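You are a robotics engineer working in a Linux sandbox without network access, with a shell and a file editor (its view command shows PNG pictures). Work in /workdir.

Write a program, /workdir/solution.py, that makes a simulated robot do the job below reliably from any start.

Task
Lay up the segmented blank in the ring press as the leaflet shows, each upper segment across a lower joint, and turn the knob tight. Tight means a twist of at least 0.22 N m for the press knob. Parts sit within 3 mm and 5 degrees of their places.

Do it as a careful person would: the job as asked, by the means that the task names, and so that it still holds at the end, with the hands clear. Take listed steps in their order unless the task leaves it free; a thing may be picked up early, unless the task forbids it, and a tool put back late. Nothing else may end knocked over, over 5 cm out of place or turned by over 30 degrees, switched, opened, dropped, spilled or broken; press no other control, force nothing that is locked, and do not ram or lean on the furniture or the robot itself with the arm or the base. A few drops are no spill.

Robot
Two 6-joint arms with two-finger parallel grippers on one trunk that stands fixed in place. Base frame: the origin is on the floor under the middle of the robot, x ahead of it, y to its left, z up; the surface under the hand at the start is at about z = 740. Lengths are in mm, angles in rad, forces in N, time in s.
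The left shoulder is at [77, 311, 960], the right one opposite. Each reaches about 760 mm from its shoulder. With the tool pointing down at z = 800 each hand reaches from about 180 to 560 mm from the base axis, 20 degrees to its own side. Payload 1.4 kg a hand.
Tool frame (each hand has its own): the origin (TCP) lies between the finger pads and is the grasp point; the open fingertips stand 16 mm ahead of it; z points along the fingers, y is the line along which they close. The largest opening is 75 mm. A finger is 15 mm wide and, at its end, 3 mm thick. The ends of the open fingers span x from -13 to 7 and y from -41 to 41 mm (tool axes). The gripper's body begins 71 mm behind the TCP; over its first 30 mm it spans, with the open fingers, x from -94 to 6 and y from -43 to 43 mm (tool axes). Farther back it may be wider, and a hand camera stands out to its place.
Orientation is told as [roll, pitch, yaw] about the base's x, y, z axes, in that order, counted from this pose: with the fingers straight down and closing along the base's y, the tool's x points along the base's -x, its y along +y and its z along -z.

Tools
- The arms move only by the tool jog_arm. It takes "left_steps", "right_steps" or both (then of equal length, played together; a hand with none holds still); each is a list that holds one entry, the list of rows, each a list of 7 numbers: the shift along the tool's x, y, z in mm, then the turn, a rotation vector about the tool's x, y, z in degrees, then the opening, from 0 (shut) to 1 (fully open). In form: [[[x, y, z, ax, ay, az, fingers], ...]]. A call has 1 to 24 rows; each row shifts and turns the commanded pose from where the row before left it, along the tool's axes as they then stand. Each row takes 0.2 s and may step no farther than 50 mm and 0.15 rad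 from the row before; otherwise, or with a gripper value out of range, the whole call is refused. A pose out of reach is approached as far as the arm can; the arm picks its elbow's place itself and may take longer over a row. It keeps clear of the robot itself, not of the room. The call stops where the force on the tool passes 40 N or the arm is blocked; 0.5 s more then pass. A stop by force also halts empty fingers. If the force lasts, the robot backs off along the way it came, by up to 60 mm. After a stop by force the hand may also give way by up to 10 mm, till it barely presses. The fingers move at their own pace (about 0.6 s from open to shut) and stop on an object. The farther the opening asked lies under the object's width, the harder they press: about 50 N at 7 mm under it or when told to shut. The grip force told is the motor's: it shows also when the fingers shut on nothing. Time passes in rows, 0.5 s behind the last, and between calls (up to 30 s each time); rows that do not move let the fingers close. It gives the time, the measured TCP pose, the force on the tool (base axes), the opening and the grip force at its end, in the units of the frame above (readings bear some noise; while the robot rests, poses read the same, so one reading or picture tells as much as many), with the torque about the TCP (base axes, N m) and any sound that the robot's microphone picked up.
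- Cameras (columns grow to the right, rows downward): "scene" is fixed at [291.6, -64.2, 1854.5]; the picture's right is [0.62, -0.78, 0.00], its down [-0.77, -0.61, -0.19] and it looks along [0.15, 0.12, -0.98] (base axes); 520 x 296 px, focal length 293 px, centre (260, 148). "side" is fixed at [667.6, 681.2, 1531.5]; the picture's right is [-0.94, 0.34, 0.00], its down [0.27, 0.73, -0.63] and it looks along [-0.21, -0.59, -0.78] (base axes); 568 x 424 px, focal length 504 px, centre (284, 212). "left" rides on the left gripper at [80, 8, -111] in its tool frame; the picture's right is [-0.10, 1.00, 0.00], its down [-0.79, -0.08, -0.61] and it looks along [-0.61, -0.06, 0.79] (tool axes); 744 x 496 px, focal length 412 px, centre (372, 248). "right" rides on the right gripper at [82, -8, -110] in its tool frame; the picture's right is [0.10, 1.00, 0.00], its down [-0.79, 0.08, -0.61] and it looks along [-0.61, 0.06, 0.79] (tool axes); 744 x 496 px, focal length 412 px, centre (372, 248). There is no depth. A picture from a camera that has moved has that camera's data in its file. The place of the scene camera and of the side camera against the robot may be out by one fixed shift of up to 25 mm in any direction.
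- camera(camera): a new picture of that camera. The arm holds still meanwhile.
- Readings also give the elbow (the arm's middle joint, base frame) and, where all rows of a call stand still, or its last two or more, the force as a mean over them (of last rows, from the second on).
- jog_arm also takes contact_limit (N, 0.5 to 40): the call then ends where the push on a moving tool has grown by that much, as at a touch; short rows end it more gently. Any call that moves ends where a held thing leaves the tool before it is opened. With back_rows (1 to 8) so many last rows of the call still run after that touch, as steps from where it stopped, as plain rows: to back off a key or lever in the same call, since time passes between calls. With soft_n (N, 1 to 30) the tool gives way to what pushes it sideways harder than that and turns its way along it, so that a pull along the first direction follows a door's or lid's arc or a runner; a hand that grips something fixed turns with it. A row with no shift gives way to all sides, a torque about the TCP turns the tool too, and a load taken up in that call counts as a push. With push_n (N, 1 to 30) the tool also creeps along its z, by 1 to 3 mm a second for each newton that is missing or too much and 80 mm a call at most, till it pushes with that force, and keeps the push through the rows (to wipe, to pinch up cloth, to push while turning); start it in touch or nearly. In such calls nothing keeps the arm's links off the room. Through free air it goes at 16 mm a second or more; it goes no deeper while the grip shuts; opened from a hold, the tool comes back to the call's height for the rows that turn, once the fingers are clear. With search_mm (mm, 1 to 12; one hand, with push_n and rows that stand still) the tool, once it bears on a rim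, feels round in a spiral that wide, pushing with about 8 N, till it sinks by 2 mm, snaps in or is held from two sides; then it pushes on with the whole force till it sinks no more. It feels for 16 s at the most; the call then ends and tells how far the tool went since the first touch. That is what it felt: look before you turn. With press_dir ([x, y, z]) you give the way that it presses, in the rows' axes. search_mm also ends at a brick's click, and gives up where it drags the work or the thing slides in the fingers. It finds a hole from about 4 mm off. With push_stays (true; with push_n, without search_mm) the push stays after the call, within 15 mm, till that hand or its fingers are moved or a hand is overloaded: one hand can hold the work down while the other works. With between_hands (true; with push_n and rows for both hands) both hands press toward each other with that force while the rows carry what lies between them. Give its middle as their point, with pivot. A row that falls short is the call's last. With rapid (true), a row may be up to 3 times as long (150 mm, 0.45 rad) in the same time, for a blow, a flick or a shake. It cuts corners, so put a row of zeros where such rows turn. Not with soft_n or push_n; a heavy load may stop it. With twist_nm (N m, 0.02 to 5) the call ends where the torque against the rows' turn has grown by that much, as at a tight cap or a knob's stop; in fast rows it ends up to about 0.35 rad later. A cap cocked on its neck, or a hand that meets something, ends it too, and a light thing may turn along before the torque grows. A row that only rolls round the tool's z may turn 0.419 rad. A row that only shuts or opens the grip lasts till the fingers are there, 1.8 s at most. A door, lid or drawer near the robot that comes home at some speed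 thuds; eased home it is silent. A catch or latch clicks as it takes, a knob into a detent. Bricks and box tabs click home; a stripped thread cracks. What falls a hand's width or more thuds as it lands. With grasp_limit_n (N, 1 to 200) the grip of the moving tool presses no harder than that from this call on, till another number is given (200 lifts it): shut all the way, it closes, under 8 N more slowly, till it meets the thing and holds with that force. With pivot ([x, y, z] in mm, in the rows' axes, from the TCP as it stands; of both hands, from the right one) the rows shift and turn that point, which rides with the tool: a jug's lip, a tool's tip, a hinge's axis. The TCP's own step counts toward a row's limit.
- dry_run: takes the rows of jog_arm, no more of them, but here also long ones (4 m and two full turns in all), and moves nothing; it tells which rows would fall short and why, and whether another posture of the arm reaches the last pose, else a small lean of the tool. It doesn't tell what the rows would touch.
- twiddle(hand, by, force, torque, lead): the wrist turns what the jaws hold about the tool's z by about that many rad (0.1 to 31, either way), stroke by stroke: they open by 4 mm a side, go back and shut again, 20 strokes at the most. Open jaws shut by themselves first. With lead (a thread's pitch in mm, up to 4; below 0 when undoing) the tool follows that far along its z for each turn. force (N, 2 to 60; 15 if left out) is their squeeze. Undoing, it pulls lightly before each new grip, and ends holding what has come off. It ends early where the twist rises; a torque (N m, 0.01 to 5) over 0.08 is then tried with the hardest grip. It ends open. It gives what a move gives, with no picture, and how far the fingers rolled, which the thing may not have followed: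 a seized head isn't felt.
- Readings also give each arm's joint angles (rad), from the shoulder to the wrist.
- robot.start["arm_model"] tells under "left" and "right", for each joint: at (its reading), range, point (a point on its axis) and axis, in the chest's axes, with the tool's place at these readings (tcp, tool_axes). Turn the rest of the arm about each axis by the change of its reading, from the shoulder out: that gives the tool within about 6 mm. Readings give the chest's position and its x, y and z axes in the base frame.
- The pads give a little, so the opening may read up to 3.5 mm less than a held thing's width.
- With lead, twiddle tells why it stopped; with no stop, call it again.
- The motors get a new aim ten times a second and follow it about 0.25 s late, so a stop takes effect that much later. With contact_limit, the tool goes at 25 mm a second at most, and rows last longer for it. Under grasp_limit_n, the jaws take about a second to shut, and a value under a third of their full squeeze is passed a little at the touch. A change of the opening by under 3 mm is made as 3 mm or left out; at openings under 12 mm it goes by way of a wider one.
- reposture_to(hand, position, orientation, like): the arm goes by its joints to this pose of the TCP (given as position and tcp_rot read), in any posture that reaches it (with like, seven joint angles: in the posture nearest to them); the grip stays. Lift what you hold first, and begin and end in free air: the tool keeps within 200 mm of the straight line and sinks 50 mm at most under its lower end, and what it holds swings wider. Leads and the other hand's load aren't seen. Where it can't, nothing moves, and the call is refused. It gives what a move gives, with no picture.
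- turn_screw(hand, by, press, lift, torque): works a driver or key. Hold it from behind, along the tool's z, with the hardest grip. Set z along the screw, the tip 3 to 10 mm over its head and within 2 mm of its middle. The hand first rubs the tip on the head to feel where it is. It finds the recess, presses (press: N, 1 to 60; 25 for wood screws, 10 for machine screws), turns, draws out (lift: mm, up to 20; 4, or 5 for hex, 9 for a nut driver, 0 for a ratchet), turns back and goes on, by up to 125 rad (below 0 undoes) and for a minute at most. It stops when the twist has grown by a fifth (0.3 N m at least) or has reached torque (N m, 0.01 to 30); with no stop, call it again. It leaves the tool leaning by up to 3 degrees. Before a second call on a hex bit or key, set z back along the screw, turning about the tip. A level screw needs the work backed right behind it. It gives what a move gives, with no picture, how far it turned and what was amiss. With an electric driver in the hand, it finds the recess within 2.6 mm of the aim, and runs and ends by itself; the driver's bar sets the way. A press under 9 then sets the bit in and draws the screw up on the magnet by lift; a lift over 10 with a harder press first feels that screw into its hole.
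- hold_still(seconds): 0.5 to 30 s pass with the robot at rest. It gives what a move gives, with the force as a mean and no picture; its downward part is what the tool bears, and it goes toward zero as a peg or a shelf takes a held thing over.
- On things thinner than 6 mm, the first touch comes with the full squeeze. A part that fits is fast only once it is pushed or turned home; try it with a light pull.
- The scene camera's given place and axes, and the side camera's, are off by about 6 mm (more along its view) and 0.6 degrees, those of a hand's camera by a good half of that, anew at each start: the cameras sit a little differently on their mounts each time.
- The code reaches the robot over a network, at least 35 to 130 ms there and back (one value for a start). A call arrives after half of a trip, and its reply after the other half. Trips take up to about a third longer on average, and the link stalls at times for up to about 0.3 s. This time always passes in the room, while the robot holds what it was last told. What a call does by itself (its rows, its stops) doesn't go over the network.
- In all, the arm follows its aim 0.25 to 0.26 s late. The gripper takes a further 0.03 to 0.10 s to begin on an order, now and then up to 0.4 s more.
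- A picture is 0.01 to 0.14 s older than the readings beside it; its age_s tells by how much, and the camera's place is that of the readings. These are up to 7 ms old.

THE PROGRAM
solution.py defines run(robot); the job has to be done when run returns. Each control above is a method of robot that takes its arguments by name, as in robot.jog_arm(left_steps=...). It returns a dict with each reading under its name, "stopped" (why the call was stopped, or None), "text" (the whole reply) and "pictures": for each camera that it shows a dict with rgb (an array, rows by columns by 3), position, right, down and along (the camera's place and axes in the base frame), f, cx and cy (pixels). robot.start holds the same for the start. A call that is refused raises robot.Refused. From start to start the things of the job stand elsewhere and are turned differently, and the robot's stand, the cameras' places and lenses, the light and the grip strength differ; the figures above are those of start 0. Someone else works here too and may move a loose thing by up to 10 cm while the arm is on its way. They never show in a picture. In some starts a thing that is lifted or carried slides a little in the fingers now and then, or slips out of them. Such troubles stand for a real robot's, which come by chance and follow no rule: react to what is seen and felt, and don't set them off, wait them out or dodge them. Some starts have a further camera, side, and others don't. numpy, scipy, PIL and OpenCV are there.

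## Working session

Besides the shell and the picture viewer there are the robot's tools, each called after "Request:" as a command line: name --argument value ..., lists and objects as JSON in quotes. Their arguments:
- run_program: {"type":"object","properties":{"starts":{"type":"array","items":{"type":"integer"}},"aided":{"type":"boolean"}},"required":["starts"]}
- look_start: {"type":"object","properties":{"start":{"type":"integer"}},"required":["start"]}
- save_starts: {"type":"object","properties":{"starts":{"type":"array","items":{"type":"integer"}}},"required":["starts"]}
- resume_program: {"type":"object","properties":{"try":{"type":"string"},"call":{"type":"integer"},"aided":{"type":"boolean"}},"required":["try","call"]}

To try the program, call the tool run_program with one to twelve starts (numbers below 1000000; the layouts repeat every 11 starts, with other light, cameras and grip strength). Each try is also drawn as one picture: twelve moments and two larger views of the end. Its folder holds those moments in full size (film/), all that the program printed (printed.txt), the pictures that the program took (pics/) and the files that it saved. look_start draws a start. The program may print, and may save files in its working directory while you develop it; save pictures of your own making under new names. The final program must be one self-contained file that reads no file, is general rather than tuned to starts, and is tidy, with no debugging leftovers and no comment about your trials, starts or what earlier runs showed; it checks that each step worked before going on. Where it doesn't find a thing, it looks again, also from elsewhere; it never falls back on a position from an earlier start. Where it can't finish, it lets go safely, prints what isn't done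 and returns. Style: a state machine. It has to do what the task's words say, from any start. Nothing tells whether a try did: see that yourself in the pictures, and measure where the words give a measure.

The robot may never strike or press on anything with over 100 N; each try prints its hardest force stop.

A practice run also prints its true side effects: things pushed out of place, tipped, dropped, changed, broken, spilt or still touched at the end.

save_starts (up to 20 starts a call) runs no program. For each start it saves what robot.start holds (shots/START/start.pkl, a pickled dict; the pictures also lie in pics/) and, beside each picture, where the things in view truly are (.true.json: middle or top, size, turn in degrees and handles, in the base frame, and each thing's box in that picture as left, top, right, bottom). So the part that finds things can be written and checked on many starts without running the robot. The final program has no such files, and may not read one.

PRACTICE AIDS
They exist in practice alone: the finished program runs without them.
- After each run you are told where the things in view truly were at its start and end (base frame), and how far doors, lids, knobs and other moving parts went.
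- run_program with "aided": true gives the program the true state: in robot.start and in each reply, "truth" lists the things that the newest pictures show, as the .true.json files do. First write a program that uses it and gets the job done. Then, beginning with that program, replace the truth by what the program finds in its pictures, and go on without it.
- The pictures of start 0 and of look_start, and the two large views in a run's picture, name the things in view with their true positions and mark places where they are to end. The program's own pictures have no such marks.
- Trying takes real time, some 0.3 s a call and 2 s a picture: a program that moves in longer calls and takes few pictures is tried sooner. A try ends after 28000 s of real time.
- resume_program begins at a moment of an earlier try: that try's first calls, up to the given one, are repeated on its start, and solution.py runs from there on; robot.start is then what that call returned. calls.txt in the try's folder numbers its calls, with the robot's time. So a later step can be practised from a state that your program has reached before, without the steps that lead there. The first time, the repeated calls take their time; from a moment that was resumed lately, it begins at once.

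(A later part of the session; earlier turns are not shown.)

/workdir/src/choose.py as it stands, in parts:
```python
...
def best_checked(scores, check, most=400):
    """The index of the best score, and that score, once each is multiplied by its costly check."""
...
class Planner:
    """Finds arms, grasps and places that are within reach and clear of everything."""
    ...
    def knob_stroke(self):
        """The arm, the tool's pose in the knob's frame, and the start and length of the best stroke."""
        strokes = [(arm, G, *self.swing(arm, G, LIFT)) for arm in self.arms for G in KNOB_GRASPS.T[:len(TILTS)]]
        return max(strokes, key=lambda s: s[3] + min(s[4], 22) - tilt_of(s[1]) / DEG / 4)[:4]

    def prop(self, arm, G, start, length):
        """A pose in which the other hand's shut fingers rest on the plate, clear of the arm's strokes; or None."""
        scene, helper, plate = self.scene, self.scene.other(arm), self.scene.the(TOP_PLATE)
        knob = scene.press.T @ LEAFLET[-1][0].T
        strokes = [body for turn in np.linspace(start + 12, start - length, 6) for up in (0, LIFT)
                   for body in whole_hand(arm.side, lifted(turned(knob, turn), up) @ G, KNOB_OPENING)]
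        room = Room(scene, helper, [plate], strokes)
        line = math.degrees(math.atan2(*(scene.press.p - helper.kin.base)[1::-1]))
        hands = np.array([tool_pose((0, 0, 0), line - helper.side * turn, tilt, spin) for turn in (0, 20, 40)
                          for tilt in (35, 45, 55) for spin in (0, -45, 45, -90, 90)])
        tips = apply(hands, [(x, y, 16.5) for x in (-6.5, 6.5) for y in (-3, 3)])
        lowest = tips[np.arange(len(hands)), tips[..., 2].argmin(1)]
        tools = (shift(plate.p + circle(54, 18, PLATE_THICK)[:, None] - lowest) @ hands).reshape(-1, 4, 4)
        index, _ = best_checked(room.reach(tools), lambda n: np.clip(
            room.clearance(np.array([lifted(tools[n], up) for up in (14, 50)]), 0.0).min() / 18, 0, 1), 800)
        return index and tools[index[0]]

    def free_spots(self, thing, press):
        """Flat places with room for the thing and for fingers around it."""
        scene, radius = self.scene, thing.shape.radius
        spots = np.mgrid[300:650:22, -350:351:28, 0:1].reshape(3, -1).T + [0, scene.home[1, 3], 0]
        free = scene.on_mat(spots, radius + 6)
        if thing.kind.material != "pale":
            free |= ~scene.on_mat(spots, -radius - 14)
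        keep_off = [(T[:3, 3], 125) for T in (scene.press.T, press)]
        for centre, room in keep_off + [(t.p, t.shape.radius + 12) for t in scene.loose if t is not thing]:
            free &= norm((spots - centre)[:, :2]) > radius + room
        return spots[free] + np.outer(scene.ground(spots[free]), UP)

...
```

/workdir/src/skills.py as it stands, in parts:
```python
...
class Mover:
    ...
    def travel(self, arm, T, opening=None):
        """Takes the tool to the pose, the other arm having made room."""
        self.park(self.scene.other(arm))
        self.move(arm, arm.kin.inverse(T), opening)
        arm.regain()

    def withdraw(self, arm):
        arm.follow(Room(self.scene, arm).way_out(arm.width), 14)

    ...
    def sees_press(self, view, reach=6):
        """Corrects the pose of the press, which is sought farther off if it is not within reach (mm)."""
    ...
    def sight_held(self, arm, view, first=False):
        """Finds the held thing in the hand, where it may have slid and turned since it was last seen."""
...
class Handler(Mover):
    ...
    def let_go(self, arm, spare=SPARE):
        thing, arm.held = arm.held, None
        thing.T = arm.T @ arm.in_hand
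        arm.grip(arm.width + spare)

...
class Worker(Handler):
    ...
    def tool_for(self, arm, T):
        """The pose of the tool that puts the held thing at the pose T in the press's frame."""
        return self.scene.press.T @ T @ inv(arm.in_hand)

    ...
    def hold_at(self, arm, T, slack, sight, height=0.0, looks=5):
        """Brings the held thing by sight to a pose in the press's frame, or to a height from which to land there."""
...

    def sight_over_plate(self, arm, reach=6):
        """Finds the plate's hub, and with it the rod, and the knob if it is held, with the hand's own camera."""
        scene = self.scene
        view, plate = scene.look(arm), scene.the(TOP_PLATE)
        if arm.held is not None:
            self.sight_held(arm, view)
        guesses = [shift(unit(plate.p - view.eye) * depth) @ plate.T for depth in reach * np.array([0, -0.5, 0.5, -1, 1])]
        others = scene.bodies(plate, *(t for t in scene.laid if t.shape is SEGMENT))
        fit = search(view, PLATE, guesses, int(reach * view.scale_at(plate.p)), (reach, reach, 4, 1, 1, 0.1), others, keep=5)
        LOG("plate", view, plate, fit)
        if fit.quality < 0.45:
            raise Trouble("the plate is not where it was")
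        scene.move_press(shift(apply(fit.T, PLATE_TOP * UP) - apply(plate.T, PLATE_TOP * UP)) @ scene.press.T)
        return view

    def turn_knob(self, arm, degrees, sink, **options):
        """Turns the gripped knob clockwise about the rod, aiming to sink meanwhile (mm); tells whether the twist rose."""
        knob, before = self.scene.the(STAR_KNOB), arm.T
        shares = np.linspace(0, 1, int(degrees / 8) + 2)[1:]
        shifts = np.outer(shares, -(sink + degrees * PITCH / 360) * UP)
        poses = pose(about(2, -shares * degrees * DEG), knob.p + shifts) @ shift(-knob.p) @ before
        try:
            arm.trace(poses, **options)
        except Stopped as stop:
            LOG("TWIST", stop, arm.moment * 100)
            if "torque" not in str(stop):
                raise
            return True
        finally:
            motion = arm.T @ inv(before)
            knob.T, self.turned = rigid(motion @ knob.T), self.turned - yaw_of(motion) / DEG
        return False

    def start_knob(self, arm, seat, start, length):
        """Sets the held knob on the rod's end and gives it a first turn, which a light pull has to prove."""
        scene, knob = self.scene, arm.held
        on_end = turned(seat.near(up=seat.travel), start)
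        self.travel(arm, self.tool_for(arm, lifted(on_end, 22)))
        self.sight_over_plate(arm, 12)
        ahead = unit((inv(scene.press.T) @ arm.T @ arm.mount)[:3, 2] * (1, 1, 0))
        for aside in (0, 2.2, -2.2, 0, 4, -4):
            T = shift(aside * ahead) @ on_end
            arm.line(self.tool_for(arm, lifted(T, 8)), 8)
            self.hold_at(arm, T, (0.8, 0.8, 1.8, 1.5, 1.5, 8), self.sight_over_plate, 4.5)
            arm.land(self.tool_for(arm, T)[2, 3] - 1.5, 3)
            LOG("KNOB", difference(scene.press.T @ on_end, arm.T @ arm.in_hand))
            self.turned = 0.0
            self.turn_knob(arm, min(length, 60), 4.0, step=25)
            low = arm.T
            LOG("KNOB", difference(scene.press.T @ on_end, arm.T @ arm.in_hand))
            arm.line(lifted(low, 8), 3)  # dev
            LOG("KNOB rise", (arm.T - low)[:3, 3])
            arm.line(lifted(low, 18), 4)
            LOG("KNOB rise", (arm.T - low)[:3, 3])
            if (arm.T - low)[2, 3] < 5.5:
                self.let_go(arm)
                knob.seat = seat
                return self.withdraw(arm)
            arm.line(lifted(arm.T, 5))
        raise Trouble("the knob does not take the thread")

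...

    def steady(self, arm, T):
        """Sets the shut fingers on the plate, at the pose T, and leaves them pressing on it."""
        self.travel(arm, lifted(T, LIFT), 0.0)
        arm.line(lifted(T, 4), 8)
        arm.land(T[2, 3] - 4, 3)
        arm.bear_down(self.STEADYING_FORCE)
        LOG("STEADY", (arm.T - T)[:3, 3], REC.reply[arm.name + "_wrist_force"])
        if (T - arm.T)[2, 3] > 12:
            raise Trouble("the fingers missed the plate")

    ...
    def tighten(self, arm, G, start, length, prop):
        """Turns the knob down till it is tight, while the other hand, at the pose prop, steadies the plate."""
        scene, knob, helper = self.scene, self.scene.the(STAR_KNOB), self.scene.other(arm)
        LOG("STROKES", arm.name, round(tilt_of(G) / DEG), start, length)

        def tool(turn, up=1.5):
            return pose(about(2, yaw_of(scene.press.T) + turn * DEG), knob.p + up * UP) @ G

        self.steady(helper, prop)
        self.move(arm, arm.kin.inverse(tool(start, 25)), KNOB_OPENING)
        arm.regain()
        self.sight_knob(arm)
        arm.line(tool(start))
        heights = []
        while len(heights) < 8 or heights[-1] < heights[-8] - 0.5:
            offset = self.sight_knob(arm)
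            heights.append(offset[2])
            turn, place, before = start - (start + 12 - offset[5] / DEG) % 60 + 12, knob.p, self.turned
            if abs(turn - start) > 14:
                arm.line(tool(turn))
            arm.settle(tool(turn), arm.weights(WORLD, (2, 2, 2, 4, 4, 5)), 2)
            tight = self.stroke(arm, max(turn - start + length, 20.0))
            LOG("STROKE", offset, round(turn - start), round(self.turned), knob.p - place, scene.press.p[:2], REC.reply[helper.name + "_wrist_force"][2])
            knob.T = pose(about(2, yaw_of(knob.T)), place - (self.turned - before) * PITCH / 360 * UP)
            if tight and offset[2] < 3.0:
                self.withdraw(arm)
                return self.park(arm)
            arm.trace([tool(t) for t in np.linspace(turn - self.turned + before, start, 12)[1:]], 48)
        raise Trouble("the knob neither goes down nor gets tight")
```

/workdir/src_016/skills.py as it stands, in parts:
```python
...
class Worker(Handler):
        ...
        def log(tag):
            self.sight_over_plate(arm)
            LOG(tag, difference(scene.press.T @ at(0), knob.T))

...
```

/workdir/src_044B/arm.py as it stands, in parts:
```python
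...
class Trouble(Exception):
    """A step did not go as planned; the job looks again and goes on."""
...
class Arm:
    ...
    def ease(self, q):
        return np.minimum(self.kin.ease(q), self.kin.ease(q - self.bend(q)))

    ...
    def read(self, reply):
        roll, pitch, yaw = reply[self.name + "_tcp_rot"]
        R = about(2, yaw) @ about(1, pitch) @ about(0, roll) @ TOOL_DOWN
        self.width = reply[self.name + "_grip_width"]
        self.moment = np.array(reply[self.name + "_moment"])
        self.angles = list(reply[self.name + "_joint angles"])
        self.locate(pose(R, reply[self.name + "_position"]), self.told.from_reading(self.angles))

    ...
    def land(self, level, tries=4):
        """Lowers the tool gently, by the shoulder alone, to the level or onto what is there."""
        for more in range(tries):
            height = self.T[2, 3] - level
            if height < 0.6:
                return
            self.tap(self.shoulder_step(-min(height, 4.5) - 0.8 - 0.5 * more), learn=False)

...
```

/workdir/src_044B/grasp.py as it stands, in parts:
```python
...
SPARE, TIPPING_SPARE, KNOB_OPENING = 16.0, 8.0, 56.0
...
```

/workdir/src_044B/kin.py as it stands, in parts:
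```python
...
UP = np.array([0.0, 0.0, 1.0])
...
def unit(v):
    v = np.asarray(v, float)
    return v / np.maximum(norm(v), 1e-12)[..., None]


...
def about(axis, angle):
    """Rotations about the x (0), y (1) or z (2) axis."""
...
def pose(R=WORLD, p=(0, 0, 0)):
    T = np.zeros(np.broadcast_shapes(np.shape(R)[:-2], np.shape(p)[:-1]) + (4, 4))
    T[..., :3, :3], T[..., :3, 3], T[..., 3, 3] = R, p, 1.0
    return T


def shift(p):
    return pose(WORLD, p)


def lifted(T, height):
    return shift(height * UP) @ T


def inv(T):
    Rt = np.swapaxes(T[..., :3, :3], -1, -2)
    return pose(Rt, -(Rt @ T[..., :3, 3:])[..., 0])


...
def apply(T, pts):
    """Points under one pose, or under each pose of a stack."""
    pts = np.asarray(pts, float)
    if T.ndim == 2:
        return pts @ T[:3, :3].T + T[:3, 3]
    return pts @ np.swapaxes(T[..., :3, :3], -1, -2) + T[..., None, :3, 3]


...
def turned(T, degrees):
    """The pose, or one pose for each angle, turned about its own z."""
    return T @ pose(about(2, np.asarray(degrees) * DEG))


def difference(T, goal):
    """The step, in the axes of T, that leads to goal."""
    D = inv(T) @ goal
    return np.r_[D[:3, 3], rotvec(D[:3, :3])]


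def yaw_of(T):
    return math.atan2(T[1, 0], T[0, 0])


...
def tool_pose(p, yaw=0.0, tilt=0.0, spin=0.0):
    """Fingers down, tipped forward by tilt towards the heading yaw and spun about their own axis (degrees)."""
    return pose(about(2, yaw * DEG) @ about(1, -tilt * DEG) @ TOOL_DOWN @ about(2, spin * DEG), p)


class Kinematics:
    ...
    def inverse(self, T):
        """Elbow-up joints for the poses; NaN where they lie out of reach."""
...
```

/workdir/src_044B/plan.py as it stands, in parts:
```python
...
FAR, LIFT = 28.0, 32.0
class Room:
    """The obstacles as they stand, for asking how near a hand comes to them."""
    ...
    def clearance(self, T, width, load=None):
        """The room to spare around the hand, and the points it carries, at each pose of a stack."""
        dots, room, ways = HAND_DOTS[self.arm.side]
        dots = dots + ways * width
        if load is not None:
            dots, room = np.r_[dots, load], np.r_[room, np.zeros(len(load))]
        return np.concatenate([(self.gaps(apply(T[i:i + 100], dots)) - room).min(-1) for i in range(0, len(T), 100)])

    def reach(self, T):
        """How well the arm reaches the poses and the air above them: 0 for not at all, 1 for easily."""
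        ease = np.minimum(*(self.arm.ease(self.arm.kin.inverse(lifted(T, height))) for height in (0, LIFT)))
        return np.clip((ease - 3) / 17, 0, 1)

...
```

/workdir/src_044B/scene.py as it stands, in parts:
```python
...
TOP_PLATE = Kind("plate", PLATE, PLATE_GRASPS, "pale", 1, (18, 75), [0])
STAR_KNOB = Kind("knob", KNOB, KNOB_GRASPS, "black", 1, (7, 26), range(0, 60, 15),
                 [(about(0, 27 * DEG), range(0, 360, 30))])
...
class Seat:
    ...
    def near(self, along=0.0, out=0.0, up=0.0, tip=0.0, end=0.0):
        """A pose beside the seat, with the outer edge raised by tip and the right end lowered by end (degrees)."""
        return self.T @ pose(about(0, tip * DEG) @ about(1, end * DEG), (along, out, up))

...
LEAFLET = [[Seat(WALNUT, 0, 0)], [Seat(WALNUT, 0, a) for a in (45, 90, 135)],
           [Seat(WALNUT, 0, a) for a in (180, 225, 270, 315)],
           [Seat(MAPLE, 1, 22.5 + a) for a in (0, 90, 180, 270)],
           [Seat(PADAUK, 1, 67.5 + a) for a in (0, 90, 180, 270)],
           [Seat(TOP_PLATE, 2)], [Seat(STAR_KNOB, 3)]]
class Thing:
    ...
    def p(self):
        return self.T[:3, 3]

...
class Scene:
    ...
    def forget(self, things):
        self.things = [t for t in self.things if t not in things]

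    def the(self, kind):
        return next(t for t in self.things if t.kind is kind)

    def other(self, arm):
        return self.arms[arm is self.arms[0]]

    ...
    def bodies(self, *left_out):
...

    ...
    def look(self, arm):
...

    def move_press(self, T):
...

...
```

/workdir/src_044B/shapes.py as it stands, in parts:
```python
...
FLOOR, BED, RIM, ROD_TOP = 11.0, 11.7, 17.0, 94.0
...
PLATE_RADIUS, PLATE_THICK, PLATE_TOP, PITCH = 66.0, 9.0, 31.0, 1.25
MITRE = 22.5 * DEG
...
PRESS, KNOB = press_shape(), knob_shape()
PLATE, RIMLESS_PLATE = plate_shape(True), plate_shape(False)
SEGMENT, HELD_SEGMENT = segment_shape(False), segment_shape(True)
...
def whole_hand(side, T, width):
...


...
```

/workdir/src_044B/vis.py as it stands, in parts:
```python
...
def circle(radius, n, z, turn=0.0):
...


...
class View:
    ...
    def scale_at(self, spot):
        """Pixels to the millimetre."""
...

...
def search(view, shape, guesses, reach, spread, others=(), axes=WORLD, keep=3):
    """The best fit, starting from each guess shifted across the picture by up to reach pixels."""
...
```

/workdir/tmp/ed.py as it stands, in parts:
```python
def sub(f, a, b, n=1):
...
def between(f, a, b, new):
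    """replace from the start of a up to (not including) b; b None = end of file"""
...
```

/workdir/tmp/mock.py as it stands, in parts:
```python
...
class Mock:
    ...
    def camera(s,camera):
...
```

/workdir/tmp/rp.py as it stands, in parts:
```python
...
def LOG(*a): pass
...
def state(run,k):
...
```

```bash
cd /workdir && cat tmp/bed.py; ls runs | sed -n 1,200p | tr '\n' ' '
```

```text
class Bed:
    def __init__(s, robot):
        s.W = W = begin(robot, '/workdir/runs/021_start28/state678.pkl'); s.J = J = job_of(W); s.S = S = W.scene
        s.knob, s.plate = S.the(STAR_KNOB), S.the(TOP_PLATE)
        s.knob.T = lifted(s.knob.T, -2.3); s.plate.T = lifted(s.plate.T, -2)
        s.ups = sorted([t for t in S.laid if t.seat.layer == 1], key=lambda t: SEATS.index(t.seat))
        s.rel = {t: inv(S.press.T) @ t.T for t in s.ups}; s.P = None
    def knob_on(s):
        W, J, S = s.W, s.J, s.S; state = J.choose
        while state != J.tighten: LOG('state', state.__name__); state = state()
        s.arm, s.G, s.start, s.length = J.planner.knob_stroke(); s.other = S.other(s.arm)
        W.travel(s.arm, s.tool(s.start, 25), KNOB_OPENING); W.sight_knob(s.arm); s.arm.line(s.tool(s.start))
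    def tool(s, turn, up=0.0): return pose(about(2, yaw_of(s.S.press.T) + turn * DEG), s.knob.p + up * UP) @ s.G
    def snap(s, tag, eye=None):
        S = s.S; v = S.look(eye or s.other); keep = S.press.T
        p = search(v, PRESS, list(turned(S.press.T if s.P is None else s.P, (0, -3, -8))), 14, (5, 5, 3, 1.5, 1.5, 5), S.bodies(S.press))
        s.P = p.T; S.move_press(p.T); out = []
        for t in s.ups: t.T = p.T @ s.rel[t]
        for t in s.ups:
            ax = (p.T @ t.seat.T)[:3, :3]
            r = max((refine(v, SEGMENT, t.T @ shift((0, d, 0)), (1, 2, .1, .1, .1, 2), S.bodies(t), ax, reaches=(4, 3, 2.2, 1.6)) for d in (0, 1.5, 3)), key=lambda f: f.quality)
            if r.quality > .5 and r.seen > .1:
                t.T = r.T; s.rel[t] = rigid(inv(p.T) @ r.T); out.append('%d:%.1f,%.1f' % (SEATS.index(t.seat), *difference(p.T @ t.seat.T, r.T)[:2]))
        LOG('SNAP', tag, p.quality, p.T[:2, 3], yaw_of(p.T) / DEG, *out)
        S.move_press(pose(about(2, yaw_of(p.T)), keep[:3, 3]))
    def aim(s, up=0.0):
        a = s.arm; offset = s.W.sight_knob(a); turn = s.start - (s.start + 12 - offset[5] / DEG) % 60 + 12
        if abs(turn - s.start) > 14 or abs((s.tool(turn, up) - a.T)[2, 3]) > 4: a.line(s.tool(turn, up))
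        a.settle(s.tool(turn, up), a.weights(WORLD, (2, 2, 1.5, 4, 4, 5)), 2)
        s.turn, s.up = turn, up; return offset
    def close(s, limit, rows=3): s.arm.play([s.arm.q] * rows, 0.0, grasp_limit_n=limit)
    def spin(s, degrees, drift, step=36, **options):
        a, knob = s.arm, s.knob; before = knob.T; stopped = False; degrees = min(degrees, s.turn - s.start + s.length - 2)
        shares = np.linspace(0, 1, int(abs(degrees) / 8) + 2)[1:]; T0 = a.T
        poses = pose(about(2, -shares * degrees * DEG), knob.p + np.outer(shares, drift)) @ shift(-knob.p) @ T0
        try: a.trace(poses, step, **options)
        except Trouble as e: LOG('STOP', e); stopped = True
        T = rigid(a.T @ inv(T0) @ before); done, moved = -wrap(yaw_of(T) - yaw_of(before)) / DEG, (T - before)[:3, 3]
        knob.T = pose(about(2, yaw_of(T)), before[:3, 3] - done * PITCH / 360 * UP); s.turn -= done
        LOG('SPIN', degrees, round(done), moved, a.width, REC.reply[a.name + '_wrist_force'], a.moment * 100)
        return stopped
    def back(s):
        s.arm.grip(KNOB_OPENING); s.arm.trace([s.tool(t, s.up) for t in np.linspace(s.turn, s.start, 12)[1:]], 48)
```

```bash
cd /workdir && cat src/plan.py src/grasp.py; sed -n 1,140p src/scene.py; cat tmp/rp.py tmp/ed.py
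```

```text
# --------------------------------------------------------------------------- free room and ways through it

# Furniture: the robot's own bench in the base frame; mat, leaflet stand, boards and cloth around the press's home.
BENCH = box((-150, 190), (-430, 430), (700, 895))
SURROUNDINGS = [box((-MAT_HALF[0], MAT_HALF[0]), (-MAT_HALF[1], MAT_HALF[1]), (-30, 0)),
                Solid([(x, y, z) for y in (-340, 340) for x, z in ((182, -9), (380, 270), (380, -9))]),
                box((-60, 300), (462, 700), (-30, 16)), box((-60, 300), (-700, -462), (-30, 16)),
                box((-290, -60), (-700, -490), (-30, 45))]


def hand_dots(side):
    """Points over the hand with the fingers shut, the room each needs, and the way each moves as they open."""
    parts = [(s, 13.0, 5.0, 0) for s in PALM] + [(s, 13.0, 3.0, 0) for s in CAMERA[side]]
    for way, (tip, root) in FINGERS.items():
        parts += [(tip, 4.5, 0.0, way), (root, 8.0, 1.5, way)]
    dots = [s.surface(spacing) for s, spacing, _, _ in parts]
    room, ways = (np.concatenate([np.full(len(d), part[i]) for d, part in zip(dots, parts)]) for i in (2, 3))
    return np.concatenate(dots), room, np.outer(ways, (0, 0.5, 0))


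HAND_DOTS = {side: hand_dots(side) for side in (1, -1)}
FAR, LIFT = 28.0, 32.0


class Room:
    """The obstacles as they stand, for asking how near a hand comes to them."""

    def __init__(self, scene, arm, left_out=(), added=()):
        self.arm = arm
        bodies = scene.bodies(arm.held, *left_out) + list(added) + [([BENCH], np.eye(4), 0)]
        bodies += [([s], scene.home, 0) for s in SURROUNDINGS]
        self.solids = [(s, inv(T)) for solids, T, _ in bodies for s in solids]
        corners = [apply(T, s.corners) for solids, T, _ in bodies for s in solids]
        self.low = np.array([c.min(0) for c in corners]) - FAR
        self.high = np.array([c.max(0) for c in corners]) + FAR

    def gaps(self, pts):
        """The distance of each point from the nearest obstacle, up to FAR."""
        flat = pts.reshape(-1, 3)
        out = np.minimum(flat[:, 2] - TABLE_Z, FAR)
        x, y, z = flat.T.copy()
        for i in np.flatnonzero(((self.low < flat.max(0)) & (self.high > flat.min(0))).all(1)):
            (solid, back), low, high = self.solids[i], self.low[i], self.high[i]
            near = np.flatnonzero((z < high[2]) & (y > low[1]) & (y < high[1]) & (x > low[0]) & (x < high[0]))
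            if len(near):
                out[near] = np.minimum(out[near], solid.distance(apply(back, flat[near])))
        return out.reshape(pts.shape[:-1])

    def clearance(self, T, width, load=None):
        """The room to spare around the hand, and the points it carries, at each pose of a stack."""
        dots, room, ways = HAND_DOTS[self.arm.side]
        dots = dots + ways * width
        if load is not None:
            dots, room = np.r_[dots, load], np.r_[room, np.zeros(len(load))]
        return np.concatenate([(self.gaps(apply(T[i:i + 100], dots)) - room).min(-1) for i in range(0, len(T), 100)])

    def reach(self, T):
        """How well the arm reaches the poses and the air above them: 0 for not at all, 1 for easily."""
        ease = np.minimum(*(self.arm.ease(self.arm.kin.inverse(lifted(T, height))) for height in (0, LIFT)))
        return np.clip((ease - 3) / 17, 0, 1)

    def space(self, T, opening, enough=2.2):
        """How freely the open hand comes down to the pose: 0 for not at all, 1 for easily."""
        return np.clip(self.clearance(np.array([lifted(T, height) for height in (0, LIFT / 2, LIFT)]), opening).min() / enough, 0, 1)

    def rate(self, T, grasps):
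        """For each grasp, how well it takes a thing at the pose."""
        tools = T @ grasps.T
        rating = self.reach(tools)
        for i in np.flatnonzero(rating):
            rating[i] = min(rating[i], self.space(tools[i], grasps.opening[i]))
        return rating

    def raised(self, q, height):
        """The joints for the same pose higher up, and drawn in where it would be out of reach."""
        kin = self.arm.kin
        inward = -np.array([math.cos(q[0]), math.sin(q[0]), 0.0])
        qs = kin.inverse(shift(height * UP + np.outer(np.arange(0, 90, 6), inward)) @ kin.forward(q))
        fit = self.arm.ease(qs) > min(self.arm.ease(q), 6.0) - 1.0
        return qs[fit.argmax()] if fit.any() else q - [0, height / 500, 0, 0, 0, 0]

    def way(self, goal, width, load=None):
        """Joint waypoints to the goal: the lowest way that keeps well clear of everything."""
        kin, start = self.arm.kin, self.arm.q
        heights = kin.forward(np.array([start, goal]))[:, 2, 3]
        spare = self.clearance(kin.forward(np.array([start, goal])), width, load)
        best = (-math.inf,)
        for level in (0, *(heights.min() + np.array([15, 30, 50, 75, 105, 140, 190]))):
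            lifts = np.maximum(level - heights, 0)
            knots = np.array([start, self.raised(start, lifts[0]), self.raised(goal, lifts[1]), goal])
            counts = (4, int(np.abs(knots[2] - knots[1]).max() / (1.5 * DEG)) + 2, 4)
            T = kin.forward(np.concatenate([np.linspace(a, b, k) for a, b, k in zip(knots, knots[1:], counts)]))
            away, clearance = norm(T[:, None, :3, 3] - T[[0, -1], :3, 3]), self.clearance(T, width, load)
            needed = np.minimum((spare - 1.5 + 0.1 * away).min(1), 12.0)
            wanted = np.minimum((spare - 1.5 + 0.5 * away).min(1), 20.0)
            safety, comfort = (clearance - needed).min(), (clearance - wanted)[4:-4].min()
            best = max(best, (2 * min(safety, 0) + min(comfort, 0), safety, knots[1:]), key=lambda entry: entry[0])
            if best[0] >= 0:
                break
        if best[1] < -6:
            raise Trouble(f"no free way for the {self.arm.name} arm")
        return best[2]

    def way_out(self, width):
        """Joint waypoints straight up to where the fingers may open or shut."""
        for height in range(int(LIFT), 130, 10):
            qs = np.array([self.raised(self.arm.q, h) for h in (height / 3, height)])
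            if self.clearance(self.arm.kin.forward(qs[1:]), 0.0)[0] > 9 and self.clearance(self.arm.kin.forward(qs[1:]), width)[0] > 5:
                break
        return qs

    def viewpoint(self, spot, distance, turn, steepest, spin, opening):
        """Joints with which the camera looks down on the spot from that far, or None; turn is off the arm's line."""
        arm = self.arm
        heading = math.degrees(math.atan2(*(spot - arm.kin.base)[1::-1])) + turn
        R = np.array([tool_pose((0, 0, 0), heading, slant - 27, spin) for slant in range(steepest, 76, 5)])
        aim = arm.mount[:3, 3] + distance * (arm.mount[:3, :3] @ unit((0, -0.12 if opening else -0.19, 1)))
        T = shift(spot) @ R @ shift(-aim)
        qs = arm.kin.inverse(T)
        fit = (arm.ease(qs) > 9) & (self.clearance(T, max(arm.width, opening)) > 14)
        return qs[fit.argmax()] if fit.any() else None


# --------------------------------------------------------------------------- ways to hold things

SPARE, TIPPING_SPARE, KNOB_OPENING = 16.0, 8.0, 56.0
TILTS = (-30, -20, -10, 0, 10, 20, 27, 33, 39, 45)


class Grasps:
    """Tool poses in a thing's frame, each with the thing's width between the fingers and a merit.

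    A hold is (centre, height of the fingertips, heading, width, merit); the tool may be tilted in each.
    """

    def __init__(self, holds):
        entries = [(self.tool_at(centre, tips, heading, tilt), width, merit - abs(tilt - 15) / 150)
                   for centre, tips, heading, width, merit in holds for tilt in TILTS]
        self.T, self.width, self.merit = (np.array(column) for column in zip(*entries))
        self.opening = self.width + SPARE

    @staticmethod
    def tool_at(centre, tips, heading, tilt):
        T = tool_pose((0, 0, 0), heading, tilt)
        pad, corners = apply(T, (0, 0, 9)), apply(T, [(-6.5, 0, 16), (6.5, 0, 16)])
        return shift((centre[0] - pad[0], centre[1] - pad[1], tips - corners[:, 2].min())) @ T


SEGMENT_GRASPS = Grasps([((0, 0), -3, heading, WIDE, 1.0) for heading in (0, 180)] +
                        [((-3.95 * end, 4.43), -3, heading * end, 50.0, 0.7) for end in (1, -1) for heading in (67.5, -112.5)])
EDGEWISE_GRASPS = Grasps([((0, 0), tips, heading, THICK, 0.8 + tips / 20) for tips in (1, 4) for heading in (0, 180)])
PLATE_GRASPS = Grasps([((0, 0), 15, heading, 35.6, 1.0) for heading in range(0, 360, 15)])
KNOB_GRASPS = Grasps([((0, 0), 7.3, heading, 36.5, 1.0) for heading in range(0, 360, 60)] +
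                     [((0, 0), 9.3, heading, 42.0, 0.5) for heading in range(30, 360, 60)])
ROD_GRASPS = Grasps([((0, 0), tips, heading, 8.0, 1 - tips / 200) for tips in (24, 42, 64) for heading in range(0, 360, 20)])


# --------------------------------------------------------------------------- what stands where

class Kind:
    """A sort of thing: shape, grasps, colour, number, the radii of its patch in a picture, and the ways it lies."""

    def __init__(self, name, shape, grasps, material, number, radii, yaws, sides=()):
        self.name, self.shape, self.grasps = name, shape, grasps
        self.material, self.number, self.radii = material, number, radii
        self.upright = about(2, np.array(yaws) * DEG)
        self.rests = np.concatenate([self.upright] + [about(2, np.array(turns) * DEG) @ R for R, turns in sides])


SEGMENT_SIDES = [(about(0, -90 * DEG), range(0, 180, 15)), (about(0, 90 * DEG), range(0, 180, 15)),
                 (about(1, 90 * DEG) @ about(2, MITRE), range(0, 360, 20))]
SEGMENT_ASKEW = np.concatenate([about(2, np.arange(0, 360, 20) * DEG) @ about(1, math.acos(1 - k / 50)) @ about(2, 2.4 * k)
                                for k in range(51)])
WALNUT = Kind("walnut segment", SEGMENT, SEGMENT_GRASPS, "walnut", 8, (7.5, 30), range(0, 360, 15), SEGMENT_SIDES)
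MAPLE = Kind("maple segment", SEGMENT, SEGMENT_GRASPS, "pale", 4, (6.5, 26), range(0, 360, 15), SEGMENT_SIDES)
PADAUK = Kind("padauk segment", SEGMENT, SEGMENT_GRASPS, "padauk", 4, (6.5, 30), range(0, 360, 15), SEGMENT_SIDES)
TOP_PLATE = Kind("plate", PLATE, PLATE_GRASPS, "pale", 1, (18, 75), [0])
STAR_KNOB = Kind("knob", KNOB, KNOB_GRASPS, "black", 1, (7, 26), range(0, 60, 15),
                 [(about(0, 27 * DEG), range(0, 360, 30))])
RING_PRESS = Kind("press", PRESS, ROD_GRASPS, "pale", 1, (24, 100), (0, 22))
PARTS = [TOP_PLATE, PADAUK, WALNUT, MAPLE, STAR_KNOB]


class Seat:
    """The place of a part in the press's frame, and how far it is under the rod's end; layers count from the trough up."""

    def __init__(self, kind, layer, degrees=0.0):
        self.kind, self.layer = kind, layer
        if kind.shape is SEGMENT:
            self.T = pose(about(2, degrees * DEG)) @ pose(about(2, -90 * DEG), (RING_RADIUS, 0, BED + THICK * (layer + 0.5)))
        else:
            self.T = shift((BED + 2 * THICK + PLATE_TOP * (layer - 2)) * UP)
        self.travel = ROD_TOP - self.T[2, 3]

    def near(self, along=0.0, out=0.0, up=0.0, tip=0.0, end=0.0):
        """A pose beside the seat, with the outer edge raised by tip and the right end lowered by end (degrees)."""
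        return self.T @ pose(about(0, tip * DEG) @ about(1, end * DEG), (along, out, up))

    def adjoins(self, other):
        return other is not self and other.layer == self.layer and norm(other.T[:3, 3] - self.T[:3, 3]) < 45


# The leaflet's steps; angles count anticlockwise from the side of the press that is farthest from the robot.
LEAFLET = [[Seat(WALNUT, 0, 0)], [Seat(WALNUT, 0, a) for a in (45, 90, 135)],
           [Seat(WALNUT, 0, a) for a in (180, 225, 270, 315)],
           [Seat(MAPLE, 1, 22.5 + a) for a in (0, 90, 180, 270)],
           [Seat(PADAUK, 1, 67.5 + a) for a in (0, 90, 180, 270)],
           [Seat(TOP_PLATE, 2)], [Seat(STAR_KNOB, 3)]]


class Thing:
    """A thing with its pose, the trust in that pose, and its seat in the press once it is laid."""

    def __init__(self, kind, T, trust=0.0):
        self.kind, self.shape, self.T, self.trust = kind, kind.shape, T, trust
        self.seat = None
        self.failures = 0

    @property
    def p(self):
        return self.T[:3, 3]

    @property
    def body(self):
        return self.shape.solids, self.T, 0.5

    @property
    def upright(self):
        return self.T[2, 2] > 0.8

    @property
    def on_edge(self):
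        return self.shape is SEGMENT and not self.upright

    @property
    def grasps(self):
        return EDGEWISE_GRASPS if self.on_edge else self.kind.grasps

    @property
    def stance(self):
        """The frame of its grasps: level for a segment on edge or one that leans in the press."""
        if self.on_edge:
            across = self.T[:3, 2]
            along = unit(np.cross(across, UP))
            return pose(np.c_[along, across, np.cross(along, across)], self.p)
        if self.shape is SEGMENT and self.p[2] > MAT_Z + 18 and self.T[2, 2] > 0.93:
            return pose(about(2, yaw_of(self.T)), self.p)
        return self.T

    @property
    def in_stance(self):
        """Its pose in that frame once the fingers have squared it up."""
        return inv(self.stance) @ self.T if self.on_edge else np.eye(4)


class Scene:
    """The arms, the press with what is laid in it, the loose parts and the furniture around them."""

    def __init__(self, robot):
        self.arms = [Arm(robot, "left"), Arm(robot, "right")]
        self.press, self.things, self.first_sighting = None, [], None
        self.maybe_askew = set()
        self.home = pose(WORLD, (570, 0, MAT_Z))
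        self.given = self.home
        self.grid = np.mgrid[225:751:25, -550:551:25, 0:1].reshape(3, -1).T.astype(float)
        self.unseen = np.ones(len(self.grid))

    @property
    def spots(self):
        """Points all over the part of the table where things may lie."""
        return self.grid + (0, self.home[1, 3], MAT_Z + 10)

    @property
    def mat(self):
        """The mat as a body that hides the feet of things behind it."""
        return [MAT], self.home, 0.0

    @property
    def loose(self):
        held = [arm.held for arm in self.arms]
        return [t for t in self.things if t.seat is None and t not in held]

    @property
    def laid(self):
        return [t for t in self.things if t.seat is not None]

    @property
    def strays(self):
        """The things that lie on the press, but not in a seat."""
        return [t for t in self.loose if norm((t.p - self.press.p)[:2]) < 92]

    def open_seats(self, seats):
        taken = [t.seat for t in self.things]
        return [seat for seat in seats if seat not in taken]

import sys;sys.path.insert(0,'/workdir/tmp')
from dev import *
use('kin','vis','shapes','arm','colour','grasp','scene','plan','choose','skills','job')
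exec(open('/workdir/tmp/harness.py').read())
def LOG(*a): pass
class R0:
    Refused=Exception
    def __init__(s,st): s.start=st
def state(run,k):
    f=f'/workdir/runs/{run}/state{k}.pkl';return begin(R0(pickle.load(open(f,'rb'))['start']),f)
def states(run): return sorted(int(os.path.basename(f)[5:-4]) for f in glob.glob(f'/workdir/runs/{run}/state*.pkl'))
def view_of(W,run,k,width=0.0):
    name,f=callpics(run)[k];pic=load_pic(f);S=W.scene;a=S.arms[name=='right'];o=S.other(a)
    a.joints=a.told.inverse(camera_pose(pic)@inv(a.told_mount));a.width=width
    o.joints=o.kin.inverse(tool_pose((290,470*o.side,950),35*o.side,10))
    return S.view(a,pic)
def nm(t): return '%s(%d,%d)'%(t.kind.name[:3],*t.p[:2])
def draw(im,view,things,sc=1,col=(0,255,0)):
    for t in things:
        o=Outline(view,t.shape,t.T,[],4.0)
        if len(o): dots(im,o.seen_at(t.T)[0],sc,col)
    return im
def sub(f, a, b, n=1):
    f = '/workdir/src/' + f + '.py'
    s = open(f).read(); assert s.count(a) >= 1, (f, a[:80]); open(f, 'w').write(s.replace(a, b) if n == 0 else s.replace(a, b, n))
def between(f, a, b, new):
    """replace from the start of a up to (not including) b; b None = end of file"""
    f = '/workdir/src/' + f + '.py'
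    s = open(f).read(); i = s.index(a); j = len(s) if b is None else s.index(b, i + 1); open(f, 'w').write(s[:i] + new + s[j:])
```

```bash
cd /workdir && f=$(find . -name '*.true.json' | head -1); echo $f; head -c 1500 $f; echo; cat tmp/tol.py
```

```text
./shots/3/pics/000_side.true.json
{"time_s": 0.0, "things": [{"name": "ring press", "centre": [570.0, 150.0, 796.0], "size": [176.0, 176.0, 94.0], "yaw": -90.0, "tilt": 0, "foot_top_z": [749.0, 843.0], "box": [185, 187, 256, 244]}, {"name": "walnut segment", "centre": [395.0, 295.0, 755.0], "size": [54.0, 28.0, 22.0], "yaw": 126.0, "tilt": 23, "foot_top_z": [740.0, 771.0], "box": [289, 238, 312, 257]}, {"name": "walnut segment", "centre": [433.0, 218.0, 760.0], "size": [54.0, 28.0, 22.0], "yaw": -33.0, "tilt": 0, "foot_top_z": [749.0, 771.0], "box": [265, 217, 285, 235]}, {"name": "walnut segment", "centre": [307.0, 490.0, 751.0], "size": [54.0, 28.0, 22.0], "yaw": 171.0, "tilt": 0, "foot_top_z": [740.0, 762.0], "box": [344, 308, 371, 325]}, {"name": "walnut segment", "centre": [366.0, 379.0, 751.0], "size": [54.0, 28.0, 22.0], "yaw": 154.0, "tilt": 0, "foot_top_z": [740.0, 762.0], "box": [308, 266, 332, 286]}, {"name": "walnut segment", "centre": [433.0, 56.0, 760.0], "size": [54.0, 28.0, 22.0], "yaw": -41.0, "tilt": 0, "foot_top_z": [749.0, 771.0], "box": [256, 175, 275, 191]}, {"name": "walnut segment", "centre": [358.0, 38.0, 751.0], "size": [54.0, 28.0, 22.0], "yaw": -94.0, "tilt": 0, "foot_top_z": [740.0, 762.0], "box": [287, 169, 298, 186]}, {"name": "walnut segment", "centre": [463.0, -176.0, 760.0], "size": [54.0, 28.0, 22.0], "yaw": -80.0, "tilt": 0, "foot_top_z": [749.0, 771.0], "box": [241, 129, 253, 143]}, {"name": "walnut segment", "centre": [444.0, -257.0, 758.0], "size": [54.0, 28.0, 22.0], "y
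import numpy as np,sys
def check(name,press,parts):
    """press (x,y,turn); parts: (kind,x,y,turn)"""
    out=[];px,py,pt=press;yaw=pt+90
    for k,x,y,t in parts:
        a=np.degrees(np.arctan2(y-py,x-px))-yaw;base={'w':0,'m':22.5,'p':67.5}[k];step=45 if k=='w' else 90
        s=base+np.round((a-base)/step)*step;u=np.radians(s+yaw);r=np.array([np.cos(u),np.sin(u)]);d=np.array([x-px,y-py])-52*r
        dt=(t-(s+yaw-90)+90)%180-90
        out.append((np.linalg.norm(d),k,s%360,d@r,d@[r[1],-r[0]],dt))
    w=[o for o in out if o[1]=='w'];u=sorted([o for o in out if o[1]!='w'],reverse=True)
    print(name,'lower max %.1f/%.1f'%(max([0]+[o[0] for o in w]),max([0]+[abs(o[5]) for o in w])),'| upper yaw max %.1f mean %.1f out %.1f along %.1f |'%(max(abs(o[5]) for o in u),np.mean([o[5] for o in u]),np.mean([o[3] for o in u]),np.mean([o[4] for o in u])),*['%s%d %.1f(o%.1f a%.1f)'%(o[1],o[2],o[0],o[3],o[4]) for o in u[:3]])
def parse(txt):
    for line in txt.strip().split('\n'):
        n,*r=line.split(';');P=[float(x) for x in r[0].split()];check(n,P,[(p.split()[0],*map(float,p.split()[1:])) for p in r[1:]])
if __name__=='__main__': parse(open(sys.argv[1]).read())
```

```bash
cd /workdir && cp -r src src_pre_rim && cd tmp && cat > e48.py <<'EOF'
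from ed import *
# thread test by picture
between('skills', "    def sight_over_plate(self, arm, reach=6):", "    def turn_knob(", '''    def sight_plate(self, view, reach=6):
        """Finds the plate's hub, and with it the rod."""
        scene, plate = self.scene, self.scene.the(TOP_PLATE)
        guesses = [shift(unit(plate.p - view.eye) * depth) @ plate.T for depth in reach * np.array([0, -0.5, 0.5, -1, 1])]
        others = scene.bodies(plate, *(t for t in scene.laid if t.shape is SEGMENT))
        fit = search(view, PLATE, guesses, int(reach * view.scale_at(plate.p)), (reach, reach, 4, 1, 1, 0.1), others, keep=5)
        LOG("plate", view, plate, fit)
        if fit.quality < 0.45:
            raise Trouble("the plate is not where it was")
        scene.move_press(shift(apply(fit.T, PLATE_TOP * UP) - apply(plate.T, PLATE_TOP * UP)) @ scene.press.T)

    def sight_over_plate(self, arm, reach=6):
        """Finds the held knob and the plate in one picture of the hand's own camera."""
        view = self.scene.look(arm)
        self.sight_held(arm, view)
        self.sight_plate(view, reach)

''')
between('skills', "    def start_knob(self, arm, seat, start, length):", "    def steady(", '''    def stays_on(self, arm):
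        """Whether the held knob stays on the rod under a light pull, as the hand's camera sees it."""
        def height():
            self.sight_plate(self.scene.look(arm), 8)
            return (arm.T - self.scene.press.T)[2, 3]

        before = height()
        low = arm.T  # dev
        arm.line(lifted(arm.T, 13), 4)
        rise = height() - before
        LOG("KNOB rise", rise, (arm.T - low)[:3, 3])
        return rise < 2.5

    def start_knob(self, arm, seat, start, length):
        """Sets the held knob on the rod's end and gives it a first turn, which a light pull has to prove."""
        scene, knob = self.scene, arm.held
        on_end = turned(seat.near(up=seat.travel), start)
        self.travel(arm, self.tool_for(arm, lifted(on_end, 22)))
        self.sight_over_plate(arm, 12)
        ahead = unit((inv(scene.press.T) @ arm.T @ arm.mount)[:3, 2] * (1, 1, 0))
        for aside in (0, 2.2, -2.2, 0, 4, -4):
            T = shift(aside * ahead) @ on_end
            arm.line(self.tool_for(arm, lifted(T, 8)), 8)
            self.hold_at(arm, T, (0.8, 0.8, 1.8, 1.5, 1.5, 8), self.sight_over_plate, 4.5)
            arm.land(self.tool_for(arm, T)[2, 3] - 1.5, 3)
            LOG("KNOB", difference(scene.press.T @ on_end, arm.T @ arm.in_hand))
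            self.turned = 0.0
            self.turn_knob(arm, min(length, 60), 4.0, step=25)
            if self.stays_on(arm):
                self.let_go(arm)
                knob.seat = seat
                return self.withdraw(arm)
            arm.line(lifted(arm.T, 8))
        raise Trouble("the knob does not take the thread")

    def sight_knob(self, arm):
        """Finds the knob on the rod; returns its offset from its seat on the hub."""
        scene, knob = self.scene, self.scene.the(STAR_KNOB)
        view = scene.look(arm)
        self.sight_plate(view, 10)
        place = scene.press.T @ knob.seat.T
        level = pose(about(2, yaw_of(knob.T)), (*place[:2, 3], knob.p[2]))
        fit = search(view, KNOB, list(turned(level, (0, -15, 15, 30))), 8, (1.5, 1.5, 3, 1, 1, 15), scene.bodies(knob), keep=4)
        LOG("knob", view, knob, fit)
        if fit.quality < 0.3 and self.turned < 100:
            scene.forget([knob])
        if fit.quality < 0.4:
            raise Trouble("the knob is not on the rod")
        knob.T = pose(about(2, yaw_of(fit.T)), fit.T[:3, 3])
        return difference(place, knob.T)

''')
sub('skills', '"""Sets the shut fingers on the plate, at the pose T, and leaves them pressing on it."""', '"""Sets the shut fingers on the press\'s rim, at the pose T, and leaves them pressing on it."""')
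sub('skills', '''        self.travel(arm, lifted(T, LIFT), 0.0)
        arm.line(lifted(T, 4), 8)
''', '''        press = self.scene.press
        on_rim = inv(press.T) @ T
        self.travel(arm, lifted(T, LIFT), 0.0)
        self.sees_press(self.scene.look(arm), 10)
        T = press.T @ on_rim
        arm.line(lifted(T, 4), 8)
''')
sub('skills', "the fingers missed the plate", "the fingers missed the rim of the press")
sub('skills', "steadies the plate.", "steadies the press.")
between('choose', "    def prop(self, arm, G, start, length):", "    def free_spots(", '''    def prop(self, arm, G, start, length):
        """A pose in which the other hand's shut fingers rest on a corner of the press, clear of the arm's strokes; or None."""
        scene, helper, press = self.scene, self.scene.other(arm), self.scene.press
        knob = press.T @ LEAFLET[-1][0].T
        strokes = [body for turn in np.linspace(start + 12, start - length, 6) for up in (0, LIFT)
                   for body in whole_hand(arm.side, lifted(turned(knob, turn), up) @ G, KNOB_OPENING)]
        still, moving = Room(scene, helper, [press]), Room(scene, helper, [press, *scene.laid], strokes)
        line = math.degrees(math.atan2(*(press.p - helper.kin.base)[1::-1]))
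        hands = np.array([tool_pose((0, 0, 0), line - helper.side * turn, tilt, spin) for turn in (-20, 0, 20, 40)
                          for tilt in (15, 25, 35, 45, 55) for spin in (0, -45, 45, -90, 90)])
        tips = apply(hands, [(x, y, 16.5) for x in (-6.5, 6.5) for y in (-3, 3)])
        lowest = tips[np.arange(len(hands)), tips[..., 2].argmin(1)]
        tools = (shift(apply(press.T, circle(85, 8, RIM, MITRE))[:, None] - lowest) @ hands).reshape(-1, 4, 4)

        def check(n):
            way = np.array([lifted(tools[n], up) for up in (0, 18, 36, 54)])
            return np.clip(min(still.clearance(way, 0.0).min() / 8, moving.clearance(way[1:], 0.0).min() / 18), 0, 1)

        index, _ = best_checked(still.reach(tools) * (1 - np.arccos(-tools[:, 2, 2]) / 20), check, 800)
        return index and tools[index[0]]

''')
EOF
python3 e48.py && cat > t1.py <<'EOF'
from rp import *
import time
for run,ns in (('033',(35,36,37,38,39,40,42,43,44,45)),('044',(53,54,55,56,57,58,59,60,62,63,74))):
  for n in ns:
    R=f'{run}_start{n}';L=open(f'../runs/{R}/log.txt').read().split('\n')
    k=int([l for l in L if 'state tighten' in l][0][1:].split()[0]);W=state(R,k);S=W.scene;P=Planner(S);arm,G,st,ln=P.knob_stroke();t=time.time();pr=P.prop(arm,G,st,ln);t=time.time()-t
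    if pr is None: print(n,None);continue
    h=S.other(arm);tip=apply(pr,(0,0,16))-S.press.p;b=h.kin.base-S.press.p
    knob=S.press.T@LEAFLET[-1][0].T
    strokes=[body for turn in np.linspace(st+12,st-ln,6) for up in (0,LIFT) for body in whole_hand(arm.side,lifted(turned(knob,turn),up)@G,KNOB_OPENING)]
    way=np.array([lifted(pr,u) for u in (0,18,36,54)])
    print(n,arm.name,'at %4d base@%4d'%(math.degrees(math.atan2(tip[1],tip[0])),math.degrees(math.atan2(b[1],b[0]))),'z',pr[:3,2].round(2),'x',pr[:3,0].round(1),'ease %.0f'%h.ease(h.kin.inverse(pr)),'still',Room(S,h,[S.press]).clearance(way,0).round(),'mov',Room(S,h,[S.press,*S.laid],strokes).clearance(way,0).round(),'%.1fs'%t)
EOF
python3 t1.py
```

```text
35 left at  -63 base@-137 z [ 0.4  0.7 -0.6] x [-0.8 -0.  -0.6] ease 41 still [ 9.  9. 14. 19.] mov [17. 23. 23. 22.] 1.9s
36 left at  -62 base@-136 z [ 0.1  0.7 -0.7] x [-1.   0.1 -0. ] ease 22 still [ 8.  9. 15. 21.] mov [19. 23. 23. 23.] 1.8s
37 left at -116 base@-140 z [ 0.1  0.8 -0.6] x [-1.   0.2 -0. ] ease 42 still [ 9.  9. 15. 21.] mov [19. 23. 23. 23.] 2.1s
38 right at   63 base@ 142 z [ 0.4 -0.6 -0.7] x [-0.8 -0.5 -0. ] ease 37 still [ 9. 10. 17. 20.] mov [19. 23. 23. 23.] 1.2s
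39 left at  -64 base@-142 z [ 0.1  0.7 -0.7] x [-1.   0.2 -0. ] ease 23 still [ 8.  9. 15. 20.] mov [20. 23. 23. 23.] 2.1s
40 right at   62 base@ 142 z [ 0.1 -0.7 -0.7] x [-1.  -0.2 -0. ] ease 25 still [ 9.  9. 16. 20.] mov [18. 23. 23. 23.] 1.5s
42 left at  -62 base@-142 z [ 0.1  0.7 -0.7] x [-1.   0.2 -0. ] ease 24 still [ 9.  9. 15. 19.] mov [17. 23. 23. 23.] 1.7s
43 left at  -61 base@-140 z [ 0.1  0.7 -0.7] x [-1.   0.2 -0. ] ease 21 still [ 8.  9. 16. 19.] mov [19. 23. 23. 23.] 1.8s
44 left at  -60 base@-143 z [ 0.2  0.7 -0.7] x [-1.   0.2 -0. ] ease 30 still [ 8.  9. 14. 20.] mov [18. 23. 23. 23.] 2.6s
45 right at   61 base@ 142 z [ 0.1 -0.7 -0.7] x [-1.  -0.2 -0. ] ease 23 still [ 8.  9. 14. 20.] mov [18. 23. 23. 23.] 1.6s
53 left at  -60 base@-142 z [ 0.1  0.7 -0.7] x [-1.   0.2 -0. ] ease 25 still [ 8.  9. 16. 20.] mov [18. 23. 23. 23.] 2.5s
54 left at  -60 base@-140 z [ 0.1  0.7 -0.7] x [-1.   0.2 -0. ] ease 22 still [ 9.  9. 15. 19.] mov [19. 23. 23. 23.] 1.7s
55 left at  -62 base@-143 z [ 0.2  0.7 -0.7] x [-1.   0.2 -0. ] ease 31 still [ 9.  9. 15. 18.] mov [18. 23. 23. 23.] 3.2s
56 right at   64 base@ 143 z [ 0.2 -0.7 -0.7] x [-1.  -0.2 -0. ] ease 24 still [ 8.  9. 15. 20.] mov [18. 23. 23. 23.] 1.5s
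57 left at -115 base@-137 z [ 0.1  0.8 -0.6] x [-1.   0.1 -0. ] ease 42 still [ 9.  9. 16. 20.] mov [19. 23. 23. 23.] 2.2s
58 left at  -64 base@-138 z [ 0.1  0.7 -0.7] x [-1.   0.2 -0. ] ease 22 still [ 9.  9. 14. 19.] mov [18. 23. 23. 23.] 1.9s
59 left at  -62 base@-136 z [ 0.1  0.7 -0.7] x [-1.   0.1 -0. ] ease 23 still [ 8.  9. 15. 20.] mov [19. 23. 23. 23.] 1.5s
60 right at   63 base@ 142 z [ 0.1 -0.7 -0.7] x [-1.  -0.2 -0. ] ease 24 still [ 8.  9. 14. 19.] mov [18. 23. 23. 23.] 1.8s
62 right at   64 base@ 142 z [ 0.4 -0.6 -0.7] x [-0.8 -0.5 -0. ] ease 40 still [ 9.  9. 16. 20.] mov [18. 23. 23. 23.] 1.6s
63 right at   64 base@ 139 z [ 0.1 -0.7 -0.7] x [-1.  -0.2 -0. ] ease 26 still [ 8.  9. 14. 20.] mov [19. 23. 23. 23.] 1.5s
74 right at  108 base@ 138 z [ 0.3 -0.6 -0.7] x [-0.9 -0.5 -0. ] ease 51 still [ 9.  9. 15. 21.] mov [20. 23. 23. 20.] 1.7s
```

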